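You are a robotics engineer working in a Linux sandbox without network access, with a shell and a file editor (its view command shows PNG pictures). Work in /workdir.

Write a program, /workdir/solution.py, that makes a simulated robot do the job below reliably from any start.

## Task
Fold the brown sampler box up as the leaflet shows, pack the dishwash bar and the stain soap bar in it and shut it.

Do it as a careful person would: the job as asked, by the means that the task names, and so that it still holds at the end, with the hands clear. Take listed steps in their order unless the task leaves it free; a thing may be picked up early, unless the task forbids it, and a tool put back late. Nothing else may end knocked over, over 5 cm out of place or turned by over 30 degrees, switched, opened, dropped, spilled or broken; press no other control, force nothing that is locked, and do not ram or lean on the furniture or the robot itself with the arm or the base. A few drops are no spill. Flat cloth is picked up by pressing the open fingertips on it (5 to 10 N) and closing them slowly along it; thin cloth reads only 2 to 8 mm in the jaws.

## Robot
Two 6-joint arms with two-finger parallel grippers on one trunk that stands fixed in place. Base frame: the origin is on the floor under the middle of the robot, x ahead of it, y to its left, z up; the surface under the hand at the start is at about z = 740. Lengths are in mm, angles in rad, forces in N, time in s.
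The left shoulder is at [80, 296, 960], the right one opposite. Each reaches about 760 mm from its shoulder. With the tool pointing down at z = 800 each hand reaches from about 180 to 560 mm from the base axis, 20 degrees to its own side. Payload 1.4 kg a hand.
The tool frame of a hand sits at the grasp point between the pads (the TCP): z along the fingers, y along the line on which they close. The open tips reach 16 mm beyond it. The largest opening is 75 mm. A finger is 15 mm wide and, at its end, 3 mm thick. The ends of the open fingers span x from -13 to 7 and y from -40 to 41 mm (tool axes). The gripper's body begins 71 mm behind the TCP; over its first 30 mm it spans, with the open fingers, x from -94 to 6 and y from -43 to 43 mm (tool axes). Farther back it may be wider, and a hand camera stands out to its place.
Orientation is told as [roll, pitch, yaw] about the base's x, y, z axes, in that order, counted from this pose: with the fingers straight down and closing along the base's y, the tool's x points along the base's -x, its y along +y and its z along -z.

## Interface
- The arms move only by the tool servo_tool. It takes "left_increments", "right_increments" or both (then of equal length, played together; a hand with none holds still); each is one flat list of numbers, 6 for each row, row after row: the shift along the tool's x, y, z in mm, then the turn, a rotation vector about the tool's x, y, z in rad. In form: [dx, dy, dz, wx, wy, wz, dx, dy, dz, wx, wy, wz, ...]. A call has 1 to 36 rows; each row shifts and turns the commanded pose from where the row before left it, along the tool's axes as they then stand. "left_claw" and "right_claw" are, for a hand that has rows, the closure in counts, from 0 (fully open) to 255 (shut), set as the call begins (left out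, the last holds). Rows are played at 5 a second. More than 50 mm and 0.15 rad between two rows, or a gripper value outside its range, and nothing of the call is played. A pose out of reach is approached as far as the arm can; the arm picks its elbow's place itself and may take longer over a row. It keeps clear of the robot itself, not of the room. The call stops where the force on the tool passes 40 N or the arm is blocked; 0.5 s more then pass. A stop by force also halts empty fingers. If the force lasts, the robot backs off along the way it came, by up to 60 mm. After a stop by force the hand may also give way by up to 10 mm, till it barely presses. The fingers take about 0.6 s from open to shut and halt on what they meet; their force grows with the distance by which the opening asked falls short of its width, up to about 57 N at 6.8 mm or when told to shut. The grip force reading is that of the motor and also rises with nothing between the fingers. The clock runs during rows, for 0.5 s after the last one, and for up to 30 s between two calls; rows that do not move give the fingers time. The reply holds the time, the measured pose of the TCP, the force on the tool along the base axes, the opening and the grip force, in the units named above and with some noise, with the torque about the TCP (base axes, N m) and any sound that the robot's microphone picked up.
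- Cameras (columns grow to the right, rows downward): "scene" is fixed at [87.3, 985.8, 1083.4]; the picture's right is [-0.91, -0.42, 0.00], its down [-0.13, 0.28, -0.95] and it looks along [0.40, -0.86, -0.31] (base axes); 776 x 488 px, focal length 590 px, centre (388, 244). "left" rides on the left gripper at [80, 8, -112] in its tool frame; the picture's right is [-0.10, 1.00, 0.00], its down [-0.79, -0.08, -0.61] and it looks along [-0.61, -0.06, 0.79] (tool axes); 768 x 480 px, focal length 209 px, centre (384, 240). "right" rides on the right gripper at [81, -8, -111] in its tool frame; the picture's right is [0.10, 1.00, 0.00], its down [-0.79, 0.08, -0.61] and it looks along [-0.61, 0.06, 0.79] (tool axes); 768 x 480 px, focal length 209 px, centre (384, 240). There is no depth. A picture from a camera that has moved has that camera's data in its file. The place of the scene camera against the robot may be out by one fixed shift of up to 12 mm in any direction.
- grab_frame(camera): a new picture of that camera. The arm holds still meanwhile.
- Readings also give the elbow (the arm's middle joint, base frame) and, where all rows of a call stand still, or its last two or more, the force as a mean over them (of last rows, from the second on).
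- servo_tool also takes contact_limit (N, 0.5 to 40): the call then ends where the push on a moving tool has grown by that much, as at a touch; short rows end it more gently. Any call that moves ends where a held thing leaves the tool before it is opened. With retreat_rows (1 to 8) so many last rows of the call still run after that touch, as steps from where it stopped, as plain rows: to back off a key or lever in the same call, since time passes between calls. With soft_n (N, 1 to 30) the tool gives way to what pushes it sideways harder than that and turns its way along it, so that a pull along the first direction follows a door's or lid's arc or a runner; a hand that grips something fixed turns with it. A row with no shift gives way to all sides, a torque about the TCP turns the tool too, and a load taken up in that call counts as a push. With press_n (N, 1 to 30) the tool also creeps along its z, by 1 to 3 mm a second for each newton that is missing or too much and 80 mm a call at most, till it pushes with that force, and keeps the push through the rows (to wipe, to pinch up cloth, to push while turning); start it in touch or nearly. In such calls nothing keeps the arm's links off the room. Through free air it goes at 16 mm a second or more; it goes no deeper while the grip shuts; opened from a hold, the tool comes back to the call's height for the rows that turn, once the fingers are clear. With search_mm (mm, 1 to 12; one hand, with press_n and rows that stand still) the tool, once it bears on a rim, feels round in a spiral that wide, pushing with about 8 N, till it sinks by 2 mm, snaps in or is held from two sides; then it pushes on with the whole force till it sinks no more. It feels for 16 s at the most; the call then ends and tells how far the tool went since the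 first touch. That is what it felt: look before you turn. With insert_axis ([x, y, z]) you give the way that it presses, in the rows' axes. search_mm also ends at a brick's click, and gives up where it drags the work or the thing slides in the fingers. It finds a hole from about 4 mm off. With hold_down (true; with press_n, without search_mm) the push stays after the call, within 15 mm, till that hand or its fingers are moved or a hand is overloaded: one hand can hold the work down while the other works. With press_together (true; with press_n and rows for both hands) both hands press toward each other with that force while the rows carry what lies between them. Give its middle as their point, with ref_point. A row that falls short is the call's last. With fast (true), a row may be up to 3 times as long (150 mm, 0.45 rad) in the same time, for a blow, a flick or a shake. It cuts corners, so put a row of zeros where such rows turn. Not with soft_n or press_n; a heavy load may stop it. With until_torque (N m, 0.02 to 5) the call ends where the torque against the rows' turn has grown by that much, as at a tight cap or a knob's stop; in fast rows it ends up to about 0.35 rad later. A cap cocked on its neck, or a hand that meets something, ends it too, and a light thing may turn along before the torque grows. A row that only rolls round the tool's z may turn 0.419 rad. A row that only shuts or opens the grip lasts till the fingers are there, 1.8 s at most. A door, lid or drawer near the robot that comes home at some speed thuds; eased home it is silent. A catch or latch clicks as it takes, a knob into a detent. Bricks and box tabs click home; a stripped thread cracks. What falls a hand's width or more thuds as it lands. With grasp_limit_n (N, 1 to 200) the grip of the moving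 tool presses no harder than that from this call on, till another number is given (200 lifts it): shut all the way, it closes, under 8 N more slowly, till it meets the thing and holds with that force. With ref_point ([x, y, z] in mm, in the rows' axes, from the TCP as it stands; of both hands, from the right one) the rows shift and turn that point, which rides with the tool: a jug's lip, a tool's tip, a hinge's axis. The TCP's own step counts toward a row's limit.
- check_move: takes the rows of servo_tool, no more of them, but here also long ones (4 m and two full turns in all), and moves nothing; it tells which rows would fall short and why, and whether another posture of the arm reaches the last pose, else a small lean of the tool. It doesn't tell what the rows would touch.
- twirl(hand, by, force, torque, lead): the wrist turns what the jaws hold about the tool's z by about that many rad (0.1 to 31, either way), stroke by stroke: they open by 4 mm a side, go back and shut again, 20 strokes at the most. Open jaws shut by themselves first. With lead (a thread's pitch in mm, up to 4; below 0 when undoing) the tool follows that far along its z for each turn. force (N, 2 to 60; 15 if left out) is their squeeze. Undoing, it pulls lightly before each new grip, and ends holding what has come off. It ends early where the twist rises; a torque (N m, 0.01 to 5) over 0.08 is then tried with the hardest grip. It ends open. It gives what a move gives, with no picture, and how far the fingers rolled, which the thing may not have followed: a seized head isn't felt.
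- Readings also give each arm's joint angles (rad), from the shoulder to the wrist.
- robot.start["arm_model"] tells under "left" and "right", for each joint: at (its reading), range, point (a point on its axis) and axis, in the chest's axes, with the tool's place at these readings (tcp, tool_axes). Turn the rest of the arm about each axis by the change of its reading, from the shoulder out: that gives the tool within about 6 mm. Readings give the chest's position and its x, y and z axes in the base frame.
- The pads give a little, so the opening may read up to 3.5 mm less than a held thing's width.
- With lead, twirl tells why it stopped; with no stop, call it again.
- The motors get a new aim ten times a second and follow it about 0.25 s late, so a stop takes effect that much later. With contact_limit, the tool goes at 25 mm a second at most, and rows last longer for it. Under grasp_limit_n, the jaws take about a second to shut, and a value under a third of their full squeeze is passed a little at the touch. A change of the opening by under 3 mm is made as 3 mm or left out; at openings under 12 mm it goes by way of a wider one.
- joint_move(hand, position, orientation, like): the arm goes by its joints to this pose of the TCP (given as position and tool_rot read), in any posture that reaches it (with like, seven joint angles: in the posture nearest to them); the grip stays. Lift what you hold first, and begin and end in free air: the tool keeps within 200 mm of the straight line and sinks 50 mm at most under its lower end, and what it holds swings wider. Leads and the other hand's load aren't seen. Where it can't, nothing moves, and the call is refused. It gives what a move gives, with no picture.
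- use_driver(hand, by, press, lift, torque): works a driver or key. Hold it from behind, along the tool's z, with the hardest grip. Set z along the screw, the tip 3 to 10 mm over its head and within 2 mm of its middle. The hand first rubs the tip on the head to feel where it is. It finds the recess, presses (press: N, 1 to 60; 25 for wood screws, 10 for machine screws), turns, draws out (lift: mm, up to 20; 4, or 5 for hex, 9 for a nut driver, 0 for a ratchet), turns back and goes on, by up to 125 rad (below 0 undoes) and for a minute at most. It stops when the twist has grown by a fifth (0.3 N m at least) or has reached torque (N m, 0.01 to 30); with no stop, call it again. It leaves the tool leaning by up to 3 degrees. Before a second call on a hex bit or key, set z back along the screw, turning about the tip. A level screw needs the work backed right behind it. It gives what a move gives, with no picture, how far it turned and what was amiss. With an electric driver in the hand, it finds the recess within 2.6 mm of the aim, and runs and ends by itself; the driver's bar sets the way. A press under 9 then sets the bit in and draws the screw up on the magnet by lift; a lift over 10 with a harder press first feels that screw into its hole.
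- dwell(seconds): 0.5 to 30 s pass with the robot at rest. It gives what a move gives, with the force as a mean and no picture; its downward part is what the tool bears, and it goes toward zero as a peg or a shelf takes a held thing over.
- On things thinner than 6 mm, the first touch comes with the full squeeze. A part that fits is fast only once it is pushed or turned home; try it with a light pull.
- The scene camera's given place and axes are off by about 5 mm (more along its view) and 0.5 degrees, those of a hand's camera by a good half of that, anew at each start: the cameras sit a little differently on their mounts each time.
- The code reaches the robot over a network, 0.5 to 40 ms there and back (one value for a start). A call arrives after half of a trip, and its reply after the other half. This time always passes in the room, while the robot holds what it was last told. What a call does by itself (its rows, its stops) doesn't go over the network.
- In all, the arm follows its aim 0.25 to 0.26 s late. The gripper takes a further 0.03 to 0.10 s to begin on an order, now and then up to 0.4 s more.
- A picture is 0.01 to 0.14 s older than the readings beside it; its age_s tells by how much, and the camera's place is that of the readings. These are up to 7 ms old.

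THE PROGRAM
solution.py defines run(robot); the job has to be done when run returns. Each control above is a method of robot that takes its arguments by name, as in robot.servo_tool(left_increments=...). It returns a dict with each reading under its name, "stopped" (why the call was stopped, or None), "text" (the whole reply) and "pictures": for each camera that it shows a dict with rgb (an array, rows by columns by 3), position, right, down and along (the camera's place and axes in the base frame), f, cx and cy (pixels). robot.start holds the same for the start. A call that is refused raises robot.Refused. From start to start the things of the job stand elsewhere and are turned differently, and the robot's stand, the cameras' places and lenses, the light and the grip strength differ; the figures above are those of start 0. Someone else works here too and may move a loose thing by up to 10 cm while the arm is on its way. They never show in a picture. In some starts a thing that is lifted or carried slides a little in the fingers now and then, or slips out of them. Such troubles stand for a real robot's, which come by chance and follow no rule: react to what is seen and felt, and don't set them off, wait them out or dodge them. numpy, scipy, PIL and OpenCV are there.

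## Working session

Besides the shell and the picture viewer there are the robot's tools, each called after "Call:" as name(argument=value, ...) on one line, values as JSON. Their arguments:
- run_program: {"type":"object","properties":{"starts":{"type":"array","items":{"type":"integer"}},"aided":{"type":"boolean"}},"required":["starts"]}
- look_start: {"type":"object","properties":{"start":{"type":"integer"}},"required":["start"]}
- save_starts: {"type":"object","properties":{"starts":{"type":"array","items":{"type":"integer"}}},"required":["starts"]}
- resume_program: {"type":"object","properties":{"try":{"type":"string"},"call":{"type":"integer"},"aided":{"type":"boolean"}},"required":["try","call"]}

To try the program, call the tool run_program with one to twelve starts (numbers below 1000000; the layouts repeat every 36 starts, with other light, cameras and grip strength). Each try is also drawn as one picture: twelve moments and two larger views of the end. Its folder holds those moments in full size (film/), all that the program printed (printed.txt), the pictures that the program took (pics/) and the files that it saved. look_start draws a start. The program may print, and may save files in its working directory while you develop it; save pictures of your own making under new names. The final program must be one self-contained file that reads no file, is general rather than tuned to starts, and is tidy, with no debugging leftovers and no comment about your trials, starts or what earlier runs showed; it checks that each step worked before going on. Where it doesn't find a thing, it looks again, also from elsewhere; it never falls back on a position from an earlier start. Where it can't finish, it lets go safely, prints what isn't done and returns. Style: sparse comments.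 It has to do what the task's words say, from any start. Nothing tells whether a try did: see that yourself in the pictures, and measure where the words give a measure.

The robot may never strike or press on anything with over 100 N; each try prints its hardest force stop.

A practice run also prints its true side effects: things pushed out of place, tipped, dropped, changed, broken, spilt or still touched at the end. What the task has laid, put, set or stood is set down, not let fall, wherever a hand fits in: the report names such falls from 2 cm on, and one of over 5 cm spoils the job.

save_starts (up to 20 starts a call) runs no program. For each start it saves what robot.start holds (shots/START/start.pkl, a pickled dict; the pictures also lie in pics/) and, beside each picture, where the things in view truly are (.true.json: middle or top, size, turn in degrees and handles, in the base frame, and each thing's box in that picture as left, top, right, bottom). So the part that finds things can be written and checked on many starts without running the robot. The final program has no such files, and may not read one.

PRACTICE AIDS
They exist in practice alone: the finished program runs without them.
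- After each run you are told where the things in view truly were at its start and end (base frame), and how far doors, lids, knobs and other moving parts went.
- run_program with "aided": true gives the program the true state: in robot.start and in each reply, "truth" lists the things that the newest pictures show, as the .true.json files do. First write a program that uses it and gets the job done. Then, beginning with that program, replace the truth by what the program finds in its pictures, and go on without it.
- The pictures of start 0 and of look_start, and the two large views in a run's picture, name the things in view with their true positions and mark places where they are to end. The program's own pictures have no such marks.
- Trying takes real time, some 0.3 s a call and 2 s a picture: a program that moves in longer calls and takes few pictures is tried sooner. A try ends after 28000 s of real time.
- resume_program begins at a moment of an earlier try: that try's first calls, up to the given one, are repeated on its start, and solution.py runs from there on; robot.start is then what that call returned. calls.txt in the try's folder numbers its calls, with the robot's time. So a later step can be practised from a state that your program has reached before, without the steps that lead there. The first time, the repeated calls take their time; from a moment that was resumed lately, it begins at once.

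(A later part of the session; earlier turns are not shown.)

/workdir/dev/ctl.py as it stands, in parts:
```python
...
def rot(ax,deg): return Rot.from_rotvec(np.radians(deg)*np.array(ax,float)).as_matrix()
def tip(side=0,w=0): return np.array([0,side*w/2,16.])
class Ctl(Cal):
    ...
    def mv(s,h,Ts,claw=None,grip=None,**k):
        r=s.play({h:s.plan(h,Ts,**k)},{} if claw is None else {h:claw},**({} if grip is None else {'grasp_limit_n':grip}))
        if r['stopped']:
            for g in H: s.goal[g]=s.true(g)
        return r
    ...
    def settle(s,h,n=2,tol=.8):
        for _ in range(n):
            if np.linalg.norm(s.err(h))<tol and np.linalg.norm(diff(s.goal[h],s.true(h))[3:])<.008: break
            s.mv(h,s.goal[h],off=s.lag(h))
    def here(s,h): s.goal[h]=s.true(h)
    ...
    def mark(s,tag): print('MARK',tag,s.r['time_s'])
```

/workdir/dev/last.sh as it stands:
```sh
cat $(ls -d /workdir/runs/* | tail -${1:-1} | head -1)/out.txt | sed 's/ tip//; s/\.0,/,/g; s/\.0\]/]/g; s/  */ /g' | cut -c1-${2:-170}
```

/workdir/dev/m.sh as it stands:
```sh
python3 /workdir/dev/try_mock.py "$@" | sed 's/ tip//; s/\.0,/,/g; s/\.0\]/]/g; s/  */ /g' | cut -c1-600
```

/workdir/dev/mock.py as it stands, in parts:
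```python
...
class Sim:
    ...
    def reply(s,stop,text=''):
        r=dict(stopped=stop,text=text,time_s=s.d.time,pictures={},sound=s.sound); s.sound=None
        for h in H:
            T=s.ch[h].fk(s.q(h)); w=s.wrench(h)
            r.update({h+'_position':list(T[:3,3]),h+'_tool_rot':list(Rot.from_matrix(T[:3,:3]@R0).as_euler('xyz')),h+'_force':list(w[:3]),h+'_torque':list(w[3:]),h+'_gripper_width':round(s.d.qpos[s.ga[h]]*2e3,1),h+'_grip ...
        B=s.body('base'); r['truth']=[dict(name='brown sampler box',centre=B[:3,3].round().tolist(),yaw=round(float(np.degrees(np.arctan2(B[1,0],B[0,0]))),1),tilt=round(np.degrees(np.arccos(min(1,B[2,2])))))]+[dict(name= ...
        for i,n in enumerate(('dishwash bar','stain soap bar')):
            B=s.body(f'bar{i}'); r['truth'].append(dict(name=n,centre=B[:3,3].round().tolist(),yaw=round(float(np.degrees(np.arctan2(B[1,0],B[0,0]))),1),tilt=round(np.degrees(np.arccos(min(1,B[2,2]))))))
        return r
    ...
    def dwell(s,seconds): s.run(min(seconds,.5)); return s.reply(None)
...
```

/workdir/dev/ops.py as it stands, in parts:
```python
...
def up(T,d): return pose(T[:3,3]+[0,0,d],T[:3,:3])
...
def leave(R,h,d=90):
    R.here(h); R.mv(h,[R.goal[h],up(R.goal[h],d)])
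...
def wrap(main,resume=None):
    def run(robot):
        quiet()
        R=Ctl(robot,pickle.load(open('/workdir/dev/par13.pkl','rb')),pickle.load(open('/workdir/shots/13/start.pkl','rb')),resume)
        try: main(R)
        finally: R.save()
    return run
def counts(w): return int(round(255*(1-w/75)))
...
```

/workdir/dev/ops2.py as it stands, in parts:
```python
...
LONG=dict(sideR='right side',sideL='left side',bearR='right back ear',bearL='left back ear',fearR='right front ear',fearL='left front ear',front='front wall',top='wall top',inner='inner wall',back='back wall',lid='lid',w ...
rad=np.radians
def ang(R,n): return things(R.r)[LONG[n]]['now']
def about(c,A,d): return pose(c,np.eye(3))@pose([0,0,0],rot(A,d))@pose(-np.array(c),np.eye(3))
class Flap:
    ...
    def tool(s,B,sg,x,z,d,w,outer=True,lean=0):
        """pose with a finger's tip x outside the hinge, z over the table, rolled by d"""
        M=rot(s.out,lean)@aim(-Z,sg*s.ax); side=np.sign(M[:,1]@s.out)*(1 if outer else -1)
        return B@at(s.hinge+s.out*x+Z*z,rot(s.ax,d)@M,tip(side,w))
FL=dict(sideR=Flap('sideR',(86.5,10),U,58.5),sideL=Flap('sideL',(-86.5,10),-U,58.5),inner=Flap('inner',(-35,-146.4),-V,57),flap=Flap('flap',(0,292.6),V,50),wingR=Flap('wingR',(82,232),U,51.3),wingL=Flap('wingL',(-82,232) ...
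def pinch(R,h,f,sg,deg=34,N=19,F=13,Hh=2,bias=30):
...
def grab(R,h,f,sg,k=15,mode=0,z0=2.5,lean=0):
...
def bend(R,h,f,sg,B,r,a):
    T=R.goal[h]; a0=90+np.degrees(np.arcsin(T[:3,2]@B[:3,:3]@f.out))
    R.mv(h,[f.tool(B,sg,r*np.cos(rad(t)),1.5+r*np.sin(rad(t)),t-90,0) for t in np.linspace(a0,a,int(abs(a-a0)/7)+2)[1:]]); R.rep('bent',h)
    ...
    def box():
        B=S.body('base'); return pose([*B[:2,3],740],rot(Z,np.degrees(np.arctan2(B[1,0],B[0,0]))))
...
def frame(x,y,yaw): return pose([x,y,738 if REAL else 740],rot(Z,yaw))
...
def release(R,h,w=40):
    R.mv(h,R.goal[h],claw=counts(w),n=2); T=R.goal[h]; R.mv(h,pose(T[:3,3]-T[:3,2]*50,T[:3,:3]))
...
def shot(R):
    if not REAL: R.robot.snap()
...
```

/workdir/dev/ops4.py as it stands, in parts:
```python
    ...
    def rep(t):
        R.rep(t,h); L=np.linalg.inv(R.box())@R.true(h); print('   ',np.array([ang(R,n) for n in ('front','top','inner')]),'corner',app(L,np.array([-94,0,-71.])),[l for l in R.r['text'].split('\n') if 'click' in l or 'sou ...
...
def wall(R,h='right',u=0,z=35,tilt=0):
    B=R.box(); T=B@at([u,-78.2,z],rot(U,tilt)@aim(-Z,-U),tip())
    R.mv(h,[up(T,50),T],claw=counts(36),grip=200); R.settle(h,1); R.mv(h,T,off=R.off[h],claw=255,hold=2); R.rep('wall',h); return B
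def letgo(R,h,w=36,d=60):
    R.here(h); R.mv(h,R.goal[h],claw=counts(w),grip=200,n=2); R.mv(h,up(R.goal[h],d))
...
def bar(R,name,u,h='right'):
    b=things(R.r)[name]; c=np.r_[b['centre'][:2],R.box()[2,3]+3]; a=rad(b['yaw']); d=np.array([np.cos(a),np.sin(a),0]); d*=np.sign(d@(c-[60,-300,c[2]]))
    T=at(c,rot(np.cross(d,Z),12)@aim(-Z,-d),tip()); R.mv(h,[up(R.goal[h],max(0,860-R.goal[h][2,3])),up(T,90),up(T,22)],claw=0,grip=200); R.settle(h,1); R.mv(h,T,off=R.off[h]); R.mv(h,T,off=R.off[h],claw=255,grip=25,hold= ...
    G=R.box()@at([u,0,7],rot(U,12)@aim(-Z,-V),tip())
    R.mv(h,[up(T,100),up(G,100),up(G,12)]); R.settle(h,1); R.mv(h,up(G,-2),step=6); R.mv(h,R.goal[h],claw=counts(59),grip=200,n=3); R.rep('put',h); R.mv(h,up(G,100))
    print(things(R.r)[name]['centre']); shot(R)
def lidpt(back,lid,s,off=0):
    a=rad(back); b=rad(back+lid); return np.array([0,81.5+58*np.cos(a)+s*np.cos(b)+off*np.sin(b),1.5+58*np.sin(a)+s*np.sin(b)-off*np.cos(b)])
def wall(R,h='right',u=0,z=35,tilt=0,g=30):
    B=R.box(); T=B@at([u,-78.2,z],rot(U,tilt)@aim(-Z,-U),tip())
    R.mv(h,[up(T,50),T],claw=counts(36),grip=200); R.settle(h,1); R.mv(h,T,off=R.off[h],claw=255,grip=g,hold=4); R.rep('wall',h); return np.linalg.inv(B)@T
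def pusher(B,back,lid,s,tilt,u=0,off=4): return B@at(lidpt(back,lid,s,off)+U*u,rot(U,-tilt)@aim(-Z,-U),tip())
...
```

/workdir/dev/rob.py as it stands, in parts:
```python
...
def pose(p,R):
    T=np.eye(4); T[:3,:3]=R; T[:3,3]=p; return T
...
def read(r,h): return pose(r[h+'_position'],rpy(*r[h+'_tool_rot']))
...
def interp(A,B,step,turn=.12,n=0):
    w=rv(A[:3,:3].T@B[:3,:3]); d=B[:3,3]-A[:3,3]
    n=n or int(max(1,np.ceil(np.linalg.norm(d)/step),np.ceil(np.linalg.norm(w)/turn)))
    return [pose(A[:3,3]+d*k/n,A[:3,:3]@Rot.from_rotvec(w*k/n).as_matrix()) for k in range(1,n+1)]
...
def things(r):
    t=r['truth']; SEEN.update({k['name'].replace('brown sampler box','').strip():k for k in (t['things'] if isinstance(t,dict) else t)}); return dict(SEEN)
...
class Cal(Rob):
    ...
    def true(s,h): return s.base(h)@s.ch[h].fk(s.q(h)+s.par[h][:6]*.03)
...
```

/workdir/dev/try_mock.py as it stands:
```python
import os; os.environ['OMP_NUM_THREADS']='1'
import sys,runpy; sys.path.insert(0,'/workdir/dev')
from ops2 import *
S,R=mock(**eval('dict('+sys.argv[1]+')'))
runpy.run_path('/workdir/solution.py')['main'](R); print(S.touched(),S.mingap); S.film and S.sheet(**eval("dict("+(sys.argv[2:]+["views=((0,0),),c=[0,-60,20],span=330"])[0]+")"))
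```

```bash
cd /workdir; cat >> dev/ops5.py <<'E'
def felt(R,h,f,B):
    """B shifted so that the hinge lies under the upright flap in the jaws"""
    T=np.linalg.inv(B)@R.true(h); p=app(T,tip()); p=p+T[:3,2]*(p[2]-1.5)/-T[2,2]
    return B@pose(f.out*((p-f.hinge)@f.out),np.eye(3))
def flatten(R,h,f,sg,B,xi=-63,N=8,dwell=6,r=38):
    def P(t,dz=0):
        dx=r*np.cos(rad(t))+1.5*np.sin(rad(t))-xi; z=r*np.sin(rad(t))-1.5*np.cos(rad(t))-1.5; w=np.hypot(dx,z)
        return f.tool(B,sg,xi,3+dz,np.degrees(np.arctan2(z,dx)),w,False),w
    T,w=P(130,4); s=-np.sign(T[:3,1]@B[:3,:3]@f.out)
    R.mv(h,T,claw=counts(w),n=3); R.settle(h,1); R.rep('pinned',h); shot(R)
    for t in (145,161,178):
        T,w=P(t); R.mv(h,T,claw=counts(w),F=-Z*N-B[:3,:3]@f.out*3,p=tip(s if t<170 else -s,w),n=2 if t<170 else 4); R.rep(f'f{t}',h)
    shot(R); R.r=R.robot.dwell(seconds=dwell)
    for t in (145,110,80):
        T,w=P(t); R.mv(h,T,claw=counts(min(75,w)),F=-Z*3,p=tip(s,w),n=2)
    R.mv(h,up(T,50)); R.rep('off',h); shot(R)
def wing(R,h,n,sg,k=8,a=130):
    f=FL[n]
    for i in range(4):
        if ang(R,n)>15: break
        pinch(R,h,f,sg)
    B,r=grab(R,h,f,sg,k=k); bend(R,h,f,sg,B,r,90); R.settle(h,1); B=felt(R,h,f,B); print('felt',app(np.linalg.inv(R.box())@B,f.hinge)); R.here(h)
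    bend(R,h,f,sg,B,r,a); shot(R); flatten(R,h,f,sg,B)
def flap(R,h,a=135,b1=60):
    f=FL['flap']
    for i in range(4):
        if ang(R,'flap')>15: break
        pinch(R,h,f,-1)
    B,r=grab(R,h,f,-1,k=15); bend(R,h,f,-1,B,r,a); R.robot.dwell(seconds=5); bend(R,h,f,-1,B,r,90); shot(R); release(R,h); R.rep('rest',h); shot(R)
def shut(R,G,B,h='left',g='right',s=120,ug=-25,ul=30):
    P=lambda b,l,s,t:pusher(B,b,l,s,t,ul)
    R.mv(h,[B@at([ul,320,130],aim(-Z,-U),tip()),P(3,0,175,42)],claw=255,grip=200); shot(R)
    R.mv(g,B@about([0,-83,-2],U,14)@G); R.rep('pitched',g); shot(R)
    R.mv(h,[P(6,0,s+10,42),P(16,0,s+10,42)]); R.mv(g,B@G,F=[0,0,-5]); shot(R)
    R.mv(h,[P(b,0,s+5,np.interp(b,[40,90],[42,30])) for b in np.linspace(22,70,6)]); R.rep('b70',h); shot(R)
    letgo(R,g,d=40); R.mv(g,B@at([ug,-170,100],rot(U,35)@aim(-Z,-U),tip()))
    R.mv(h,[P(b,0,s+5,np.interp(b,[40,90],[42,30])) for b in (80,91)]); R.rep('back',h); shot(R)
    for ls in ((10,20,28),(36,44),(52,60)):
        R.mv(h,[P(91,l,np.interp(l,[0,60],[s+5,s-10]),np.interp(l,[0,60],[30,20])) for l in ls]); R.rep(f'lid{ls[-1]}',h); shot(R)
    B=R.box(); Q=lambda v,z:B@at([ug,v,z],rot(U,35)@aim(-Z,-U),tip()+[0,3*np.sign(aim(-Z,-U)[1,1]),0])
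    R.mv(g,[Q(-125,70),Q(-100,68)],claw=255,grip=200); R.settle(g,1)
    R.mv(h,P(91,68,s-15,20)); R.settle(h,1); R.rep('lid68',h); shot(R)
    R.mv(g,Q(-69,72),step=8); R.rep('tuck',g); shot(R)
    R.mv(h,P(91,76,s-15,20),step=5); R.rep('lid76',h); shot(R)
    R.mv(g,[Q(-100,72),up(Q(-130,72),70)]); R.rep('away',g)
    R.mv(h,[P(90,l,s-15,20) for l in (83,90)],F=[0,0,-8],hold=3); R.rep('shut',h); print(R.r['text'].split('heard')[1:]); shot(R)
    leave(R,h); R.r=R.robot.dwell(seconds=5); R.rep('end',h); print({n:round(ang(R,n)) for n in LONG}); shot(R)
E
cat > solution.py <<'E'
import sys,re; sys.path.insert(0,'/workdir/dev')
from ops5 import *
def main(R):
    things(R.r); h='left'
    G=at([0,-78.2,35],aim(-Z,-U),tip())
    if not ops2.REAL: G=wall(R)
    for n,sg,B in (('wingR',-1,frame(345,40,4)),('wingL',1,frame(380,35,-4))):
        R.mv('right',up(B@G,2)); R.mv('right',B@G,F=[0,0,-5]); R.rep('moved','right'); wing(R,h,n,sg)
    R.mark('wings'); B=frame(365,35,0); R.mv('right',up(B@G,2)); R.mv('right',B@G,F=[0,0,-5]); flap(R,h)
    letgo(R,'right'); R.mark('flap')
    bar(R,'dishwash bar',35); bar(R,'stain soap bar',-34); R.rep('packed','right'); R.mark('packed'); G=wall(R); R.mark('wall'); shut(R,G,R.box())
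import ops2
run=wrap(main,'037_start13')
E
cat > dev/call.sh <<'E'
grep -E "(^| )$2" /workdir/runs/$1*/calls.txt | head -3
E
sed -n '295,305p' runs/037_start13/calls.txt | cut -c1-100;  sed -n '270,295p' runs/037_start13/calls.txt | cut -c1-60
time sh dev/m.sh "box=(378,64,0),seed=1,sets=dict(sideR=89,sideL=89,bearR=90,bearL=90,fearR=90,fearL=90,inner=90,top=90,front=90)" "views=((-15,12),),c=[0,100,40],span=560,n=240,cols=6"
```

```text
295 593.1 s servo_tool
296 594.0 s servo_tool
297 594.9 s servo_tool
298 595.8 s servo_tool
299 596.7 s servo_tool
300 597.6 s servo_tool
301 599.0 s servo_tool
302 600.4 s servo_tool
303 605.9 s dwell
304 607.2 s servo_tool
305 608.1 s servo_tool
270 556.2 s servo_tool
271 557.7 s servo_tool
272 559.5 s servo_tool
273 560.5 s servo_tool
274 561.9 s servo_tool
275 563.0 s servo_tool
276 564.2 s servo_tool
277 564.9 s servo_tool
278 565.6 s servo_tool
279 566.9 s servo_tool
280 567.8 s servo_tool
281 574.1 s servo_tool
282 575.6 s servo_tool
283 577.4 s servo_tool
284 579.4 s servo_tool
285 580.8 s servo_tool
286 582.2 s servo_tool
287 583.5 s servo_tool
288 584.2 s servo_tool
289 584.9 s servo_tool
290 586.2 s servo_tool
291 587.0 s servo_tool
292 588.3 s servo_tool
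293 590.0 s servo_tool
294 591.5 s servo_tool
295 593.1 s servo_tool
wall r t4 [ -0.6 -78.9 34.6] [2 1 2] w9.0 g30 [377, 67, 742] 0.4 t0 risi=89 lesi=89 ribaea=90 lebaea=90 rifrea=90 lefrea=90 frwa=90 wato=90 inwa=90 
moved r t5 [ -0.6 -78.9 34. ] [1 1 3] w9.0 g30 [343, 41, 742] 4.8 t0 
pinch wingR 0>34 set 11.8 [-1. -1.6]
pinch wingR 12>49 set 20.8 [-0.4 -0.1]
under l t28 [ 98.2 233.1 6.6] [ 9 1 -2] w57.4 g1 [342, 39, 746] 5.1 t2 riliwi=22 
bite l t29 [ 86.4 230.4 17.1] [-2 -3 17] w1.1 g57 [346, 44, 746] 4.5 t0 lebaea=88 bawa=-3 li=3 riliwi=78 
risen l t30 [ 83. 228.8 28.4] [ 6 -1 -2] w-0.3 g57 [343, 42, 746] 4.7 t2 lebaea=87 bawa=2 li=1 riliwi=79 
bent l t31 [ 81.3 228.7 29.9] [ 7 -1 -3] w-0.3 g56 [342, 42, 746] 5.0 t3 riliwi=86 
felt [ 80.8 228. 0. ]
bent l t33 [ 76.7 229.3 25.2] [3 2 7] w-0.4 g55 [337, 39, 747] 6.6 t3 riliwi=127 
pinned l t35 [ 55. 232.7 21.8] [ 7 1 -7] w48.9 g1 [333, 37, 746] 6.2 t1 bawa=-1 riliwi=111 
f145 l t35 [ 50.3 233.3 13. ] [-7 -1 17] w39.1 g0 [331, 36, 746] 6.3 t1 li=3 riliwi=125 
f161 l t36 [ 49.1 233.4 8.2] [-2 -3 5] w30.3 g0 [331, 36, 746] 6.5 t1 riliwi=145 
f178 l t37 [ 40.2 234.2 2.9] [-4 -2 10] w25.0 g0 [332, 36, 745] 6.2 t1 riliwi=175 
off l t41 [ 59.1 232.1 69.3] [ 0 -3 -7] w75.0 g0 [338, 38, 745] 4.9 t1 li=1 riliwi=89 
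moved r t42 [ 4.5 -78.4 32.5] [1 2 2] w9.1 g30 [374, 34, 746] -3.0 t2 leliwi=2 
pinch wingL 2>37 set 13.3 [ 3.8 -0.2]
pinch wingL 13>49 set 20.2 [ 3.1 -0.1]
under l t63 [-101.5 231.7 6.4] [-8 -2 5] w57.4 g0 [383, 35, 752] -3.4 t6 riliwi=84 leliwi=22 
bite l t64 [-116.1 231.6 9.6] [ 1 -3 19] w19.6 g57 [388, 35, 752] -4.2 t7 leliwi=32 
risen l t66 [-88.8 231.1 34.7] [-3 -2 15] w-0.2 g57 [387, 35, 751] -3.9 t5 ribaea=88 leliwi=84 
bent l t66 [-82.6 231. 34. ] [-3 -1 6] w-0.1 g57 [384, 35, 750] -3.0 t4 ribaea=85 leliwi=93 
felt [-81.9 230.6 0. ]
bent l t68 [-64.4 230.9 25.2] [-7 0 2] w0.1 g54 [382, 34, 743] -3.6 t1 bawa=1 leliwi=129 
pinned l t70 [-49.9 231.1 22.2] [-10 0 4] w48.9 g1 [387, 35, 743] -4.4 t1 leliwi=116 
f145 l t70 [-45.3 230.9 13.2] [ 6 -1 7] w39.0 g0 [387, 34, 743] -4.9 t1 leliwi=133 
f161 l t71 [-41.8 231.2 8.2] [4 1 7] w30.3 g0 [387, 34, 743] -4.9 t1 leliwi=153 
f178 l t72 [-33.5 231.1 3.6] [3 1 6] w25.0 g0 [386, 34, 743] -4.6 t1 leliwi=175 
off l t76 [-54.2 233.8 68. ] [-1 2 -4] w75.0 g0 [382, 34, 744] -3.1 t1 leliwi=90 
MARK wings 76.30000000000358
pinch flap 0>36 set 12.8 [-0.6 0.6]
pinch flap 13>49 set 20.2 [-0.3 -0.4]
under l t100 [ -0.4 310.7 8.9] [ 7 5 -2] w50.6 g0 [369, 32, 749] 1.2 t4 riliwi=83 leliwi=85 lifl=23 
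bite l t101 [ 0.8 300.2 14.3] [-1 -4 8] w-0.2 g57 [365, 37, 749] 1.3 t0 ribaea=84 lebaea=85 bawa=-3 lifl=72 
risen l t103 [ 0.4 296.1 28.1] [ 7 1 -2] w-0.3 g56 [367, 34, 747] 0.9 t1 bawa=2 li=4 lifl=69 
bent l t105 [ 3.1 283. 40.4] [-13 9 32] w2.4 g57 [366, 24, 745] 0.9 t2 li=14 riliwi=81 lifl=121 
bent l t107 [ 2.7 292.9 29.3] [ 4 0 -3] w-0.3 g56 [365, 32, 746] 1.2 t1 li=7 riliwi=79 lifl=82 
rest l t108 [ -0.6 292.7 78.3] [ 0 0 -5] w40.0 g0 [368, 33, 746] 0.9 t1 bawa=-1 li=2 lifl=62 
MARK flap 109.7999999999255
bar r t115 [ -47.5 -284.8 2.8] [1 3 5] w52.1 g25 [367, 33, 742] 0.8 t0 
put r t122 [34.1 -1.9 6.9] [2 2 3] w59.1 g0 [367, 33, 742] 0.8 t0 li=0 
[401, 34, 752]
bar r t130 [ 77.6 -300.2 2.8] [2 2 3] w52.2 g25 [367, 33, 742] 0.8 t0 
put r t138 [-34.6 -1.9 6.7] [1 2 3] w59.1 g0 [367, 33, 742] 0.8 t0 
[332, 33, 752]
packed r t139 [-32.9 0.2 104.9] [-2 -2 -3] w59.1 g0 [367, 33, 742] 0.8 t0 
MARK packed 139.3999999999375
wall r t145 [ -0.9 -78.8 34.6] [1 1 3] w9.1 g30 [369, 34, 742] 0.9 t0 
MARK wall 144.6999999999628
pitched r t148 [ -0.9 -84. 33.7] [7 5 1] w9.3 g30 [368, 27, 758] 1.1 t11 bawa=-15 li=-7 lifl=26 
b70 l t152 [ 31.8 146.6 170.5] [ 0 2 -4] w-0.4 g56 [367, 35, 742] 1.8 t0 bawa=-0 li=0 lifl=49 
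back l t156 [ 28.7 81.9 186. ] [-9 4 -1] w-0.4 g56 [368, 35, 742] 1.7 t0 
lid28 l t157 [ 27.9 26.9 166. ] [-8 5 -1] w-0.4 g56 [368, 35, 742] 1.7 t0 
lid44 l t158 [ 27.7 3. 144.4] [-8 6 -1] w-0.4 g56 [368, 35, 742] 1.7 t0 
lid60 l t159 [ 27.6 -13.4 117.8] [-8 7 0] w-0.4 g56 [368, 35, 742] 1.7 t0 
lid68 l t161 [ 29. -16.2 101. ] [2 1 4] w-0.4 g56 [368, 35, 742] 1.7 t0 
tuck r t162 [-28.8 -72.8 71.3] [-5 -5 2] w-0.4 g56 [368, 35, 742] 1.7 t0 
lid76 l t163 [ 28.8 -19.4 89.6] [2 1 4] w-0.4 g56 [368, 35, 742] 1.7 t0 
away r t164 [ -24.8 -132.1 137.9] [-2 3 -4] w-0.4 g56 [368, 35, 742] 1.7 t0 
shut l t166 [ 28. -14.2 56.9] [2 1 4] w-0.4 g56 [368, 35, 742] 1.7 t0 
[]
end l t167 [ 29.1 -15. 144.4] [-1 1 -4] w-0.4 g56 [368, 35, 742] 1.7 t0 
{'sideR': 89, 'sideL': 89, 'bearR': 84, 'bearL': 84, 'fearR': 90, 'fearL': 90, 'front': 90, 'top': 90, 'inner': 90, 'back': 0, 'lid': 0, 'wingR': 80, 'wingL': 85, 'flap': 49}
front/Rm0:43 inner/Rp0:40 Lp0/table:12 Lm0/lid:30 Lp0/wingR:83 Lm0/wingR:83 Lp0/lid:21 Lm0/wingL:68 Lp0/wingL:74 flap/Lp0:51 flap/Lm0:49 Lm2/wingR:5 Lplate/wingR:55 bar0/Rm0:25 bar0/Rp0:25 bar1/Rp0:25 bar1/Rm0:25 40.66309195616583
real	0m37.159s
user	0m36.933s
sys	0m0.100s
```

```bash
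cd /workdir; cat >> dev/ops5.py <<'E'
def flap(R,h,a=135,b1=58):
    f=FL['flap']
    for i in range(4):
        if ang(R,'flap')>15: break
        pinch(R,h,f,-1)
    B,r=grab(R,h,f,-1,k=15); bend(R,h,f,-1,B,r,a); R.robot.dwell(seconds=8); bend(R,h,f,-1,B,r,90); shot(R); B=R.box(); r=app(np.linalg.inv(B)@R.true(h),tip())[2]-1.5
    P=lambda b,fl:B@at(lidpt(b,0,153.1)+r*np.array([0,np.cos(rad(b+fl)),np.sin(rad(b+fl))]),rot(U,b+fl-90)@aim(-Z,-U),tip())
    R.mv(h,[P(b,max(66,90-b/2)) for b in np.linspace(5,b1,6)],hold=5); R.rep('lifted',h); shot(R); R.mv(h,[P(b,85) for b in (40,28,18)]); release(R,h); R.rep('rest',h); shot(R)
def shut(R,h='left',g='right',s=120,ug=-25,ul=30):
    B=R.box(); P=lambda b,l,s,t:pusher(B,b,l,s,t,ul)
    R.mv(g,B@at([ug,-170,100],rot(U,35)@aim(-Z,-U),tip()),claw=255,grip=200)
    R.mv(h,[B@at([ul,350,130],aim(-Z,-U),tip()),P(4,0,200,45),P(5,0,s+20,45)],claw=255,grip=200); shot(R)
    R.mv(h,[P(b,0,s+5,np.interp(b,[40,90],[45,30])) for b in np.linspace(16,91,9)]); R.rep('back',h); shot(R)
    for ls in ((10,20,28),(36,44),(52,60)):
        R.mv(h,[P(91,l,np.interp(l,[0,60],[s+5,s-10]),np.interp(l,[0,60],[30,20])) for l in ls]); R.rep(f'lid{ls[-1]}',h); shot(R)
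    R.mark('60'); B=R.box(); Q=lambda v,z:B@at([ug,v,z],rot(U,35)@aim(-Z,-U),tip()+[0,3*np.sign(aim(-Z,-U)[1,1]),0])
    R.mv(g,[Q(-125,70),Q(-100,68)],claw=255,grip=200); R.settle(g,1)
    R.mv(h,P(91,68,s-15,20)); R.settle(h,1); R.rep('lid68',h); shot(R)
    R.mv(g,Q(-69,72),step=8); R.rep('tuck',g); shot(R)
    R.mv(h,P(91,76,s-15,20),step=5); R.rep('lid76',h); shot(R)
    R.mv(g,[Q(-100,72),up(Q(-130,72),70)]); R.rep('away',g)
    R.mv(h,[P(90,l,s-15,20) for l in (83,90)],F=[0,0,-8],hold=3); R.rep('shut',h); print(R.r['text'].split('heard')[1:]); shot(R)
    leave(R,h); R.r=R.robot.dwell(seconds=5); R.rep('end',h); print({n:round(ang(R,n)) for n in LONG}); shot(R)
E
sed -i "s/G=wall(R); R.mark('wall'); shut(R,G,R.box())/shut(R)/" solution.py
time sh dev/m.sh "box=(378,64,0),seed=1,sets=dict(sideR=89,sideL=89,bearR=90,bearL=90,fearR=90,fearL=90,inner=90,top=90,front=90)" "views=((-15,12),),c=[0,100,40],span=560,n=240,cols=6" | tail -28
```

```text
bent l t107 [ 2.7 292.9 29.3] [ 4 0 -3] w-0.3 g56 [365, 32, 746] 1.2 t1 li=7 riliwi=79 lifl=82 
unreachable left [361.9 201.1 956.8] 21.3 [0.5 0.6 1.3 1.5 2.1 0.6]
lifted l t110 [ -1.6 169. 198.5] [-8 6 -3] w2.6 g57 [373, 36, 746] 0.6 t1 ribaea=88 lebaea=87 bawa=57 li=12 lifl=53 
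unreachable left [361.9 201.1 956.8] 21.3 [0.5 0.6 1.3 1.5 2.1 0.6]
rest l t114 [ -3.4 265.5 140.3] [ 0 3 -4] w40.0 g0 [368, 33, 744] 0.9 t1 bawa=12 li=0 lifl=63 
MARK flap 114.99999999991338
bar r t120 [ -47.5 -284.6 2.8] [1 3 5] w52.0 g25 [368, 33, 742] 0.8 t0 
put r t127 [34.1 -1.9 6.9] [2 2 3] w59.1 g0 [368, 33, 742] 0.8 t0 
[401, 34, 752]
bar r t135 [ 77.6 -300. 2.8] [2 2 3] w52.2 g25 [368, 33, 742] 0.8 t0 
put r t143 [-34.7 -1.9 6.7] [1 2 3] w59.1 g0 [368, 33, 742] 0.8 t0 
[332, 33, 752]
packed r t145 [-32.9 0.2 104.9] [-2 -2 -3] w59.1 g0 [368, 33, 742] 0.8 t0 
MARK packed 144.59999999996234
back l t154 [ 26.8 85.9 185.2] [-9 4 -1] w-0.4 g56 [367, 32, 742] 0.7 t0 ribaea=89 lebaea=89 bawa=82 li=12 
lid28 l t155 [ 26.7 29.6 166.7] [-8 6 0] w-0.4 g56 [367, 32, 742] 0.7 t0 bawa=90 li=27 
lid44 l t156 [ 26.2 24.1 155.5] [-7 12 14] w-0.4 g56 [367, 16, 742] -0.7 t0 li=32 
lid60 l t157 [ 25.1 36.3 134.5] [-1 12 21] w-0.4 g56 [366, -11, 741] -2.4 t0 lifl=60 
MARK 60 156.60000000001963
lid68 l t159 [ 24.7 50.3 110.7] [-5 19 26] w-0.4 g56 [362, -71, 742] -5.8 t0 
tuck r t160 [-27.3 -6.3 71.1] [-5 -5 2] w-0.4 g56 [362, -79, 742] -6.1 t0 
lid76 l t161 [ 24.7 55.8 104.5] [ 5 6 22] w-0.4 g56 [362, -79, 742] -6.1 t0 
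away r t163 [-20.2 -62.3 137.9] [-1 3 -4] w-0.4 g56 [362, -82, 742] -6.1 t0 lifl=50 
shut l t164 [23.8 77.1 70.4] [ 3 8 21] w-0.4 g56 [360, -96, 742] -6.7 t0 lifl=53 
[]
end l t165 [ 21. 91.3 157.1] [-3 0 -4] w-0.4 g56 [359, -109, 742] -9.3 t0 bawa=76 li=20 
{'sideR': 89, 'sideL': 89, 'bearR': 89, 'bearL': 89, 'fearR': 90, 'fearL': 90, 'front': 90, 'top': 90, 'inner': 90, 'back': 76, 'lid': 20, 'wingR': 78, 'wingL': 85, 'flap': 53}
front/Rm0:43 inner/Rp0:40 Lp0/table:12 Lm0/lid:30 Lp0/wingR:83 Lm0/wingR:83 Lp0/lid:21 Lm0/wingL:68 Lp0/wingL:74 flap/Lp0:56 flap/Lm0:59 Lm2/wingR:5 Lplate/wingR:55 bar0/Rm0:25 bar0/Rp0:25 bar1/Rp0:25 bar1/Rm0:25 flap/Rmotor:1 flap/Rplate:1 55.255606740102536
real	0m38.324s
user	0m38.203s
sys	0m0.070s
```

Call:
resume_program(try="037_start13", call=286, aided=true)

```text
start 13: the program crashed; ended at 793 s after 129 calls; force stops 0; side effects: sampler lid is still touched; picture: runs/038_start13/film.png
truly, at the start (base frame, mm): brown sampler box middle [452.0, 91.0, 741.0], turned 4.0 degrees; dishwash bar middle [325.0, -253.0, 749.0], turned 169.0 degrees; brown sampler box inside top [452.0, 93.0, 743.0], turned 4.0 degrees; stain soap bar middle [450.0, -267.0, 749.0], turned 138.0 degrees; brown sampler box left lid wing middle [331.0, 302.0, 741.0], turned to 0.0 degrees (shut 90.0, open 0.0); brown sampler box inner wall middle [466.0, -84.0, 741.0], turned to 0.0 degrees (shut 90.0, open 0.0); brown sampler box left front ear middle [346.0, -25.0, 741.0], turned to -0.0 degrees (shut 90.0, open 0.0); brown sampler box lid flap middle [428.0, 407.0, 741.0], turned to 0.0 degrees (shut 90.0, open 0.0); brown sampler box wall top middle [463.0, -52.0, 741.0], turned to -0.0 degrees (shut 90.0, open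 0.0); brown sampler box lid middle [436.0, 307.0, 741.0], turned to 0.0 degrees (shut 90.0, open 0.0); brown sampler box front wall middle [461.0, -20.0, 741.0], turned to -0.0 degrees (shut 90.0, open 0.0); brown sampler box left back ear middle [329.0, 189.0, 741.0], turned to 0.0 degrees (shut 90.0, open 0.0); brown sampler box left side middle [337.0, 82.0, 741.0], turned to -0.0 degrees (shut 90.0, open 0.0); brown sampler box back wall middle [444.0, 201.0, 741.0], turned to -0.0 degrees (shut 90.0, open 0.0); brown sampler box right lid wing middle [539.0, 318.0, 741.0], turned to 0.0 degrees (shut 90.0, open 0.0); brown sampler box right front ear middle [576.0, -7.0, 741.0], turned to -0.0 degrees (shut 90.0, open 0.0)
truly, at the end (base frame, mm): brown sampler box middle [331.0, -138.0, 741.0], turned -23.0 degrees; dishwash bar middle [362.0, -156.0, 752.0], turned -112.0 degrees; brown sampler box inside top [332.0, -137.0, 743.0], turned -23.0 degrees; stain soap bar middle [298.0, -127.0, 752.0], turned -111.0 degrees; brown sampler box lid middle [365.0, -59.0, 876.0], turned to 5.4 degrees (shut 90.0, open 0.0); brown sampler box right lid wing middle [434.0, -113.0, 879.0], turned to 82.4 degrees (shut 90.0, open 0.0); brown sampler box lid flap middle [356.0, -81.0, 959.0], turned to 73.4 degrees (shut 90.0, open 0.0); brown sampler box wall top middle [300.0, -210.0, 801.0], turned to 73.0 degrees (shut 90.0, open 0.0); brown sampler box left lid wing middle [285.0, -49.0, 879.0], turned to 101.5 degrees (shut 90.0, open 0.0); brown sampler box inner wall middle [302.0, -207.0, 773.0], turned to 106.0 degrees (shut 90.0, open 0.0); brown sampler box back wall middle [364.0, -61.0, 771.0], turned to 85.0 degrees (shut 90.0, open 0.0); brown sampler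 box front wall middle [299.0, -213.0, 771.0], turned to 89.8 degrees (shut 90.0, open 0.0); brown sampler box right back ear middle [415.0, -89.0, 771.0], turned to 90.0 degrees (shut 90.0, open 0.0); brown sampler box left front ear middle [247.0, -187.0, 771.0], turned to 89.6 degrees (shut 90.0, open 0.0); brown sampler box left back ear middle [309.0, -43.0, 771.0], turned to 90.0 degrees (shut 90.0, open 0.0); brown sampler box left side middle [251.0, -104.0, 771.0], turned to 88.7 degrees (shut 90.0, open 0.0)
truly, parts that move: brown sampler box left lid wing turns from 90 (shut) to 0 (open) degrees: 0 at the start, 0 to 172 on the way, 101.5 at the end; brown sampler box inner wall turns from 90 (shut) to 0 (open) degrees: 0 at the start, 0 to 106.3 on the way, 106 at the end; brown sampler box left front ear turns from 90 (shut) to 0 (open) degrees: -0 at the start, -0 to 90 on the way, 89.6 at the end; brown sampler box lid flap turns from 90 (shut) to 0 (open) degrees: 0 at the start, 0 to 126.1 on the way, 73.4 at the end; brown sampler box wall top turns from 90 (shut) to 0 (open) degrees: -0 at the start, -0 to 80.9 on the way, 73 at the end; brown sampler box lid turns from 90 (shut) to 0 (open) degrees: 0 at the start, -2.9 to 12 on the way, 5.4 at the end; brown sampler box front wall turns from 90 (shut) to 0 (open) degrees: -0 at the start, -0 to 90.4 on the way, 89.8 at the end; brown sampler box left back ear turns from 90 (shut) to 0 (open) degrees: 0 at the start, 0 to 90 on the way, 90 at the end
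Traceback (most recent call last):
  File "/workdir/dev/ops.py", line 14, in run
    try: main(R)
         ~~~~^^^
  File "solution.py", line 11, in main
    bar(R,'dishwash bar',35); bar(R,'stain soap bar',-34); R.rep('packed','right'); R.mark('packed'); shut(R)
                                                                                                      ~~~~^^^
  File "/workdir/dev/ops5.py", line 107, in shut
    leave(R,h); R.r=R.robot.dwell(seconds=5); R.rep('end',h); print({n:round(ang(R,n)) for n in LONG}); shot(R)
                                                                             ~~~^^^^^
  File "/workdir/dev/ops2.py", line 5, in ang
    def ang(R,n): return things(R.r)[LONG[n]]['now']
                         ~~~~~~~~~~~^^^^^^^^^
KeyError: 'right front ear'
```

```bash
cd /workdir; sh dev/last.sh 1 200
```

```text
moved r t584 [ 2.7 -78.9 36.4] [-3 -3 2] w8.8 g38 [340, 37, 744] 5.0 t1 wato=79 inwa=101 frwa=90 riliwi=23 lefrea=90 risi=89 lesi=89 ribaea=90 lebaea=90 
under l t588 [ 97.5 233.4 6.4] [-2 1 -1] w58.0 g0 [340, 37, 743] 5.0 t1 bawa=2 
bite l t590 [ 89. 237.4 25.7] [ 0 -4 31] w2.2 g60 [336, 34, 744] 6.0 t1 riliwi=76 
risen l t591 [ 86.9 235. 30.8] [ 7 -3 7] w2.2 g61 [337, 35, 743] 6.0 t1 riliwi=81 
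bent l t592 [ 84. 234.9 31.1] [ 4 -2 7] w2.2 g60 [336, 35, 743] 6.0 t1 riliwi=89 
felt [ 83.5 232.3 0. ]
bent l t595 [ 65.2 233.2 23.9] [0 0 4] w2.2 g61 [337, 38, 743] 6.0 t1 riliwi=130 
pinned l t597 [ 49.9 230.5 24.3] [ 2 1 -2] w48.6 g1 [335, 36, 743] 7.0 t1 riliwi=115 
f145 l t598 [ 41. 232.6 13.5] [-1 0 10] w39.6 g1 [335, 36, 743] 7.0 t1 riliwi=137 
f161 l t599 [ 39.6 233.2 8.9] [ 0 -1 7] w30.6 g0 [336, 36, 743] 7.0 t1 riliwi=152 
f178 l t600 [ 42.8 234.3 3.6] [ 0 -2 15] w24.7 g1 [335, 35, 743] 8.0 t1 riliwi=172 
off l t611 [ 54.1 227.3 70.5] [ 0 0 -3] w74.5 g0 [340, 39, 742] 5.0 t1 riliwi=102 
moved r t613 [ 3.6 -80. 36. ] [ 0 -1 2] w8.8 g39 [373, 34, 743] -3.0 t1 
pinch wingL 0>43 set 16.4 [1. 0.]
under l t635 [-99.2 233.8 6.2] [ 0 0 -2] w54.8 g0 [374, 34, 742] -3.0 t0 leliwi=16 
bite l t636 [-116. 233.8 10.8] [-6 -4 23] w17.0 g60 [381, 34, 742] -5.0 t1 bawa=-0 leliwi=28 
risen l t638 [-89.3 233.4 37.6] [-4 -1 4] w2.0 g60 [382, 34, 742] -5.0 t1 leliwi=79 
bent l t639 [-85.5 233.4 38.2] [-2 -1 6] w2.0 g60 [382, 34, 742] -5.0 t1 leliwi=87 
felt [-85.3 228.8 0. ]
bent l t641 [-58.3 231.8 32.1] [-6 -1 6] w2.0 g60 [380, 37, 742] -4.0 t1 leliwi=131 
pinned l t643 [-44.8 231.6 23.8] [ 0 -1 3] w49.3 g1 [381, 35, 742] -5.0 t0 leliwi=119 
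f145 l t644 [-39.1 230.3 15.7] [ 6 -2 8] w39.4 g0 [381, 35, 742] -5.0 t0 leliwi=134 
f161 l t645 [-44.9 229.9 10.7] [ 3 -2 6] w30.2 g0 [381, 35, 742] -6.0 t0 leliwi=149 
f178 l t646 [-43.2 230.1 4.4] [ 0 -1 10] w25.4 g2 [381, 35, 742] -6.0 t0 leliwi=172 
off l t658 [-45.7 230.6 64.1] [ 1 -1 -4] w75.0 g0 [378, 36, 742] -4.0 t0 wato=77 inwa=103 leliwi=102 
MARK wings 657.5
pinch flap 1>15 set 14.7 [2. 0.]
pinch flap 15>54 set 24.0 [-1. -4.]
under l t701 [ -1.9 308.4 8.2] [ 5 4 -1] w51.8 g1 [364, 31, 742] 0.0 t0 riliwi=83 lifl=24 
bite l t702 [ -1.9 299.4 10.6] [-6 -6 4] w2.2 g60 [362, 41, 743] 0.0 t1 wato=76 inwa=105 lifl=72 
risen l t704 [ -0.6 295.2 25.3] [ 6 3 -3] w2.0 g60 [363, 37, 741] 0.0 t0 
bent l t706 [ -0.4 284.2 33. ] [-6 7 21] w2.6 g60 [363, 28, 743] -1.0 t1 li=10 lifl=126 
bent l t717 [ 0. 294.7 26.7] [-2 0 -2] w2.0 g60 [363, 34, 742] 0.0 t1 li=-1 lifl=87 
unreachable left [362.4 204.3 952.7] 20.1 [0.5 0.6 1.2 1.5 2.1 0.6]
lifted l t720 [ -2.1 174.6 196.1] [-8 6 -1] w2.2 g60 [368, 32, 742] -2.0 t0 li=7 lifl=57 
unreachable left [362.4 204.3 952.7] 20.1 [0.5 0.6 1.2 1.5 2.1 0.6]
rest l t725 [ 8.9 267.2 138.5] [ 0 1 -3] w40.0 g0 [363, 34, 742] 1.0 t1 wato=74 li=-1 lifl=74 
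MARK flap 726.5
bar r t734 [ -44.5 -287.7 3.2] [ 1 0 10] w51.7 g24 [363, 34, 741] 1.0 t0 bawa=6 
put r t742 [31.7 -2.3 7. ] [ 0 -1 0] w58.7 g0 [363, 34, 741] 1.0 t0 
[399, 29, 752]
bar r t753 [ 81.7 -304.2 3.1] [-6 -1 5] w51.7 g24 [363, 34, 741] 1.0 t0 
put r t762 [-35.6 -1.4 8.8] [-4 -4 2] w58.7 g0 [363, 34, 741] 1.0 t0 
[328, 30, 752]
packed r t764 [-31. 2. 108.] [ 1 1 -3] w58.7 g0 [363, 34, 741] 1.0 t0 
MARK packed 763.6
back l t774 [ 20.9 106.7 184.7] [-6 2 -1] w0.0 g46 [363, 13, 741] -2.0 t0 li=8 bawa=77 
lid28 l t775 [ 20.7 61.8 166.3] [-7 3 -1] w0.0 g45 [363, 5, 741] -4.0 t0 li=10 bawa=90 
lid44 l t776 [ 19.5 71.8 144.1] [-5 3 0] w0.0 g45 [359, -27, 741] -8.0 t0 li=7 
lid60 l t777 [ 20.8 76.3 118.3] [-7 5 0] w0.0 g46 [356, -47, 741] -10.0 t0 
MARK 60 776.9
lid68 l t781 [ 19.7 83.9 100.7] [-5 4 0] w0.0 g46 [332, -137, 741] -23.0 t0 bawa=88 
tuck r t782 [-25. 13.6 73.5] [ 0 0 -3] w0.0 g43 [332, -137, 741] -23.0 t0 
lid76 l t783 [16.9 82.2 89. ] [-2 2 3] w0.0 g46 [332, -137, 741] -23.0 t0 li=5 
away r t785 [ -2.6 -41.8 140.2] [ 1 1 -3] w0.0 g43 [332, -137, 741] -23.0 t0 
shut l t786 [17.1 85.5 54. ] [-4 4 2] w0.0 g46 [332, -137, 741] -23.0 t0 bawa=89 
[]
end l t793 [ 18.9 89. 139.4] [-1 1 -3] w0.0 g45 [331, -138, 741] -23.0 t0 bawa=85 
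```

```bash
cd /workdir; cat >> dev/ops5.py <<'E'
FL['flap']=Flap('flap',(-38,292.6),V,50)
def flap(R,h,a=135,b1=60):
    f=FL['flap']
    for i in range(4):
        if ang(R,'flap')>15: break
        pinch(R,h,f,-1)
    B,r=grab(R,h,f,-1,k=15); bend(R,h,f,-1,B,r,90); R.settle(h,1); B=felt(R,h,f,B); R.here(h); r=app(np.linalg.inv(B)@R.true(h),tip())[2]-1.5
    bend(R,h,f,-1,B,r,a); R.robot.dwell(seconds=8); bend(R,h,f,-1,B,r,90); shot(R)
    P=lambda b,fl:B@at(lidpt(b,0,153.1)+U*f.hinge[0]+r*np.array([0,np.cos(rad(b+fl)),np.sin(rad(b+fl))]),rot(U,b+fl-90)@aim(-Z,-U),tip())
    R.mv(h,[P(b,max(62,90-b/1.7)) for b in np.linspace(5,b1,6)],hold=15); R.rep('lifted',h); shot(R); R.mv(h,[P(b,85) for b in (40,28,18)]); release(R,h); R.rep('rest',h); shot(R)
def shut(R,h='left',g='right',s=125,ug=0,ul=0):
    B=R.box(); P=lambda b,l,s,t:pusher(B,b,l,s,t,ul)
    Q=lambda v,z:B@at([ug,v,z],rot(U,35)@aim(-Z,-U),tip()+[0,3*np.sign(aim(-Z,-U)[1,1]),0])
    R.mv(g,[Q(-125,100),Q(-95,40)],claw=255,grip=200); R.settle(g,1); R.mv(g,Q(-85,40),off=R.off[g]); R.rep('stop',g)
    R.mv(h,[B@at([ul,350,130],aim(-Z,-U),tip()),P(3,0,200,45),P(4,0,s+20,45)],claw=255,grip=200); shot(R)
    R.mv(h,[P(b,0,s+5,np.interp(b,[40,90],[45,30])) for b in np.linspace(16,91,9)]); R.rep('back',h); shot(R)
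    for ls in ((10,20,28),(36,44),(52,60)):
        R.mv(h,[P(91,l,np.interp(l,[0,60],[s+5,s-10]),np.interp(l,[0,60],[30,20])) for l in ls]); R.rep(f'lid{ls[-1]}',h); shot(R)
    R.mark('60'); B=R.box()
    R.mv(g,[Q(-110,45),Q(-110,68),Q(-100,68)],claw=255,grip=200); R.settle(g,1)
    R.mv(h,P(91,68,s-15,20)); R.settle(h,1); R.rep('lid68',h); shot(R)
    R.mv(g,Q(-69,72),step=8); R.rep('tuck',g); shot(R)
    R.mv(h,P(91,76,s-15,20),step=5); R.rep('lid76',h); shot(R)
    R.mv(g,[Q(-100,72),up(Q(-130,72),70)]); R.rep('away',g)
    R.mv(h,[P(90,l,s-15,20) for l in (83,90)],F=[0,0,-8],hold=3); R.rep('shut',h); print(R.r['text'].split('heard')[1:]); shot(R)
    leave(R,h); R.r=R.robot.dwell(seconds=5); R.rep('end',h); print({n:t['now'] for n,t in things(R.r).items() if 'now' in t}); shot(R)
E
cat > solution.py <<'E'
import sys,re; sys.path.insert(0,'/workdir/dev')
from ops5 import *
def main(R):
    things(R.r); h='left'
    G=at([0,-78.2,35],aim(-Z,-U),tip())
    if not ops2.REAL: G=wall(R)
    B=frame(375,35,0); R.mv('right',up(B@G,2)); R.mv('right',B@G,F=[0,0,-5]); flap(R,h)
    letgo(R,'right'); R.mark('flap')
    bar(R,'dishwash bar',35); bar(R,'stain soap bar',-34); R.rep('packed','right'); R.mark('packed'); shut(R)
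import ops2
run=wrap(main,'038_start13')
E
grep -n " 657.5 s" runs/038_start13/calls.txt
time sh dev/m.sh "box=(378,64,0),seed=1,sets=dict(sideR=89,sideL=89,bearR=90,bearL=90,fearR=90,fearL=90,inner=90,top=90,front=90,wingR=95,wingL=95)" "views=((-15,12),),c=[0,100,40],span=560,n=240,cols=6" | tail -28
```

```text
341:341 657.5 s servo_tool
unreachable left [332.2 197.7 961.9] 8.9 [0.5 0.5 1.4 1.5 2. 0.6]
lifted l t40 [-35.1 160.2 203.7] [-3 2 -3] w2.5 g57 [374, 42, 744] 0.9 t2 ribaea=88 lebaea=88 bawa=62 li=7 lifl=50 
unreachable left [332.2 197.7 961.9] 8.9 [0.5 0.5 1.4 1.5 2. 0.6]
rest l t43 [-37.6 264.4 141. ] [ 1 3 -5] w40.0 g0 [372, 36, 742] 0.8 t0 bawa=16 li=-2 lifl=66 
MARK flap 44.60000000000854
bar r t50 [ -52.2 -288.3 2.8] [1 3 5] w52.1 g25 [372, 36, 742] 0.8 t0 
put r t57 [34.1 -1.9 6.9] [2 2 3] w59.1 g0 [372, 36, 742] 0.8 t0 
[406, 38, 752]
bar r t65 [ 73. -303.5 2.8] [2 2 3] w52.2 g25 [372, 36, 742] 0.8 t0 
put r t73 [-34.7 -2. 6.7] [1 2 3] w59.1 g0 [372, 36, 742] 0.8 t0 
[337, 37, 752]
packed r t74 [-32.9 0.2 104.9] [-2 -2 -3] w59.1 g0 [372, 36, 742] 0.8 t0 
MARK packed 74.20000000000847
stop r t79 [ -3.2 -87.9 37.5] [-5 -4 3] w-0.4 g56 [372, 36, 742] 0.8 t0 
back l t86 [ -2.8 85.1 190.1] [-8 4 -1] w-0.4 g56 [372, 36, 742] 0.9 t0 ribaea=89 lebaea=89 bawa=85 li=8 
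lid28 l t87 [ -3.1 26.6 170.8] [-8 6 0] w-0.4 g56 [372, 36, 742] 0.9 t0 bawa=90 li=28 
lid44 l t87 [ -3.1 1. 148.7] [-7 6 1] w-0.4 g56 [372, 36, 742] 0.9 t0 li=43 
lid60 l t88 [ -3. -16.7 121.2] [-7 6 1] w-0.4 g56 [372, 36, 742] 0.9 t0 li=59 
MARK 60 87.99999999997631
lid68 l t90 [ -1.5 -20.9 102.8] [2 1 5] w-0.4 g56 [372, 36, 742] 0.9 t0 li=68 
tuck r t91 [ -1. -83.4 61.1] [-5 -7 -4] w-0.4 g56 [372, 36, 742] 0.9 t0 lifl=84 
lid76 l t93 [ -1.5 -23.3 96. ] [ 1 5 12] w-0.4 g56 [372, 36, 742] 0.9 t0 li=71 lifl=94 
away r t94 [ 0.3 -131.9 137.8] [-2 3 -4] w-0.4 g56 [372, 35, 742] 0.9 t0 li=74 lifl=67 
shut l t95 [ -1.4 -25.4 65.7] [ 2 1 12] w-0.4 g56 [372, 35, 742] 0.9 t0 li=87 lifl=30 
[]
end l t97 [ 0.6 -25.3 152.8] [-1 0 -4] w-0.4 g56 [372, 35, 742] 0.9 t0 bawa=87 li=54 lifl=54 
{'right side': np.float64(89.44777331934326), 'left side': np.float64(89.44831086918585), 'right back ear': np.float64(89.48670918355549), 'left back ear': np.float64(89.48698987113141), 'right front ear': np.float64(89.81734774690423), 'left front ear': np.float64(89.81645719242859), 'front wall': np.float64(90.01455420461475), 'wall top': np.float64(90.01222051005122), 'inner wall': np.float64(90.00839616298276), 'back wall': np.float64(86.60183508532808), 'lid': np.float64(54.28933383746966), 'right lid wing': np.float64(91.05156559706842), 'left lid wing': np.float64(90.92119368643905), 'l
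front/Rm0:36 inner/Rp0:37 Lp0/table:9 Lm0/lid:19 flap/Lp0:87 flap/Lm0:60 bar0/Rm0:25 bar0/Rp0:25 bar1/Rp0:25 bar1/Rm0:25 flap/Rp0:6 Lp0/lid:11 48.58721536430834
real	0m18.817s
user	0m18.344s
sys	0m0.163s
```

```bash
cd /workdir; python3 - <<'E'
s=open('dev/ops5.py').read()
i=s.rindex("    R.mv(g,[Q(-110,45)"); j=s.rindex("    R.mv(h,[P(90,l,s-15,20)")
s=s[:i]+"""    R.mv(g,[Q(-115,45),Q(-115,90),Q(-105,90)],claw=255,grip=200); R.settle(g,1)
    R.mv(h,P(91,67,s-15,20)); R.settle(h,1); R.rep('lid68',h); shot(R)
    R.mv(g,Q(-68,88),off=R.off[g],step=10); R.settle(g,1); R.rep('tuck',g); shot(R)
    R.mv(h,P(91,76,s-15,20),step=5,off=R.off[h]); R.rep('lid76',h); shot(R)
    R.mv(g,[Q(-100,90),up(Q(-130,90),50)]); R.rep('away',g)
"""+s[j:]
open('dev/ops5.py','w').write(s)
E
time sh dev/m.sh "box=(378,64,0),seed=1,sets=dict(sideR=89,sideL=89,bearR=90,bearL=90,fearR=90,fearL=90,inner=90,top=90,front=90,wingR=95,wingL=95)" "views=((-15,12),),c=[0,100,40],span=560,n=240,cols=6" | tail -11 | cut -c1-200
```

```text
lid60 l t88 [ -3. -16.7 121.2] [-7 6 1] w-0.4 g56 [372, 36, 742] 0.9 t0 li=59 
MARK 60 87.99999999997631
lid68 l t91 [ -1.5 -20.2 104.6] [2 1 5] w-0.4 g56 [372, 36, 742] 0.9 t0 li=67 
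tuck r t92 [ -4.2 -72.7 85. ] [-6 -6 1] w-0.4 g56 [372, 36, 742] 1.1 t0 lifl=96 
lid76 l t93 [ -1.5 -23.3 95.5] [ 1 7 16] w-0.4 g56 [372, 36, 742] 1.1 t0 li=71 
away r t95 [ -1.2 -130.6 135.8] [-2 3 -4] w-0.4 g56 [372, 34, 742] 1.4 t0 lifl=87 
shut l t96 [ -1.6 -24.4 65.6] [ 2 1 12] w-0.4 g56 [372, 34, 742] 1.5 t0 li=87 lifl=30 
[]
end l t97 [ 0.4 -24.3 152.8] [-1 0 -4] w-0.4 g56 [372, 34, 742] 1.5 t0 bawa=87 li=54 lifl=54 
{'right side': np.float64(89.45024271658777), 'left side': np.float64(89.45195699061854), 'right back ear': np.float64(89.48280205648955), 'left back ear': np.float64(89.48341786288834), 'right front 
front/Rm0:36 inner/Rp0:37 Lp0/table:9 Lm0/lid:19 flap/Lp0:87 flap/Lm0:60 bar0/Rm0:25 bar0/Rp0:25 bar1/Rp0:25 bar1/Rm0:25 flap/Rp0:3 Lp0/lid:15 35.49674520126015
real	0m19.243s
user	0m18.951s
sys	0m0.094s
```

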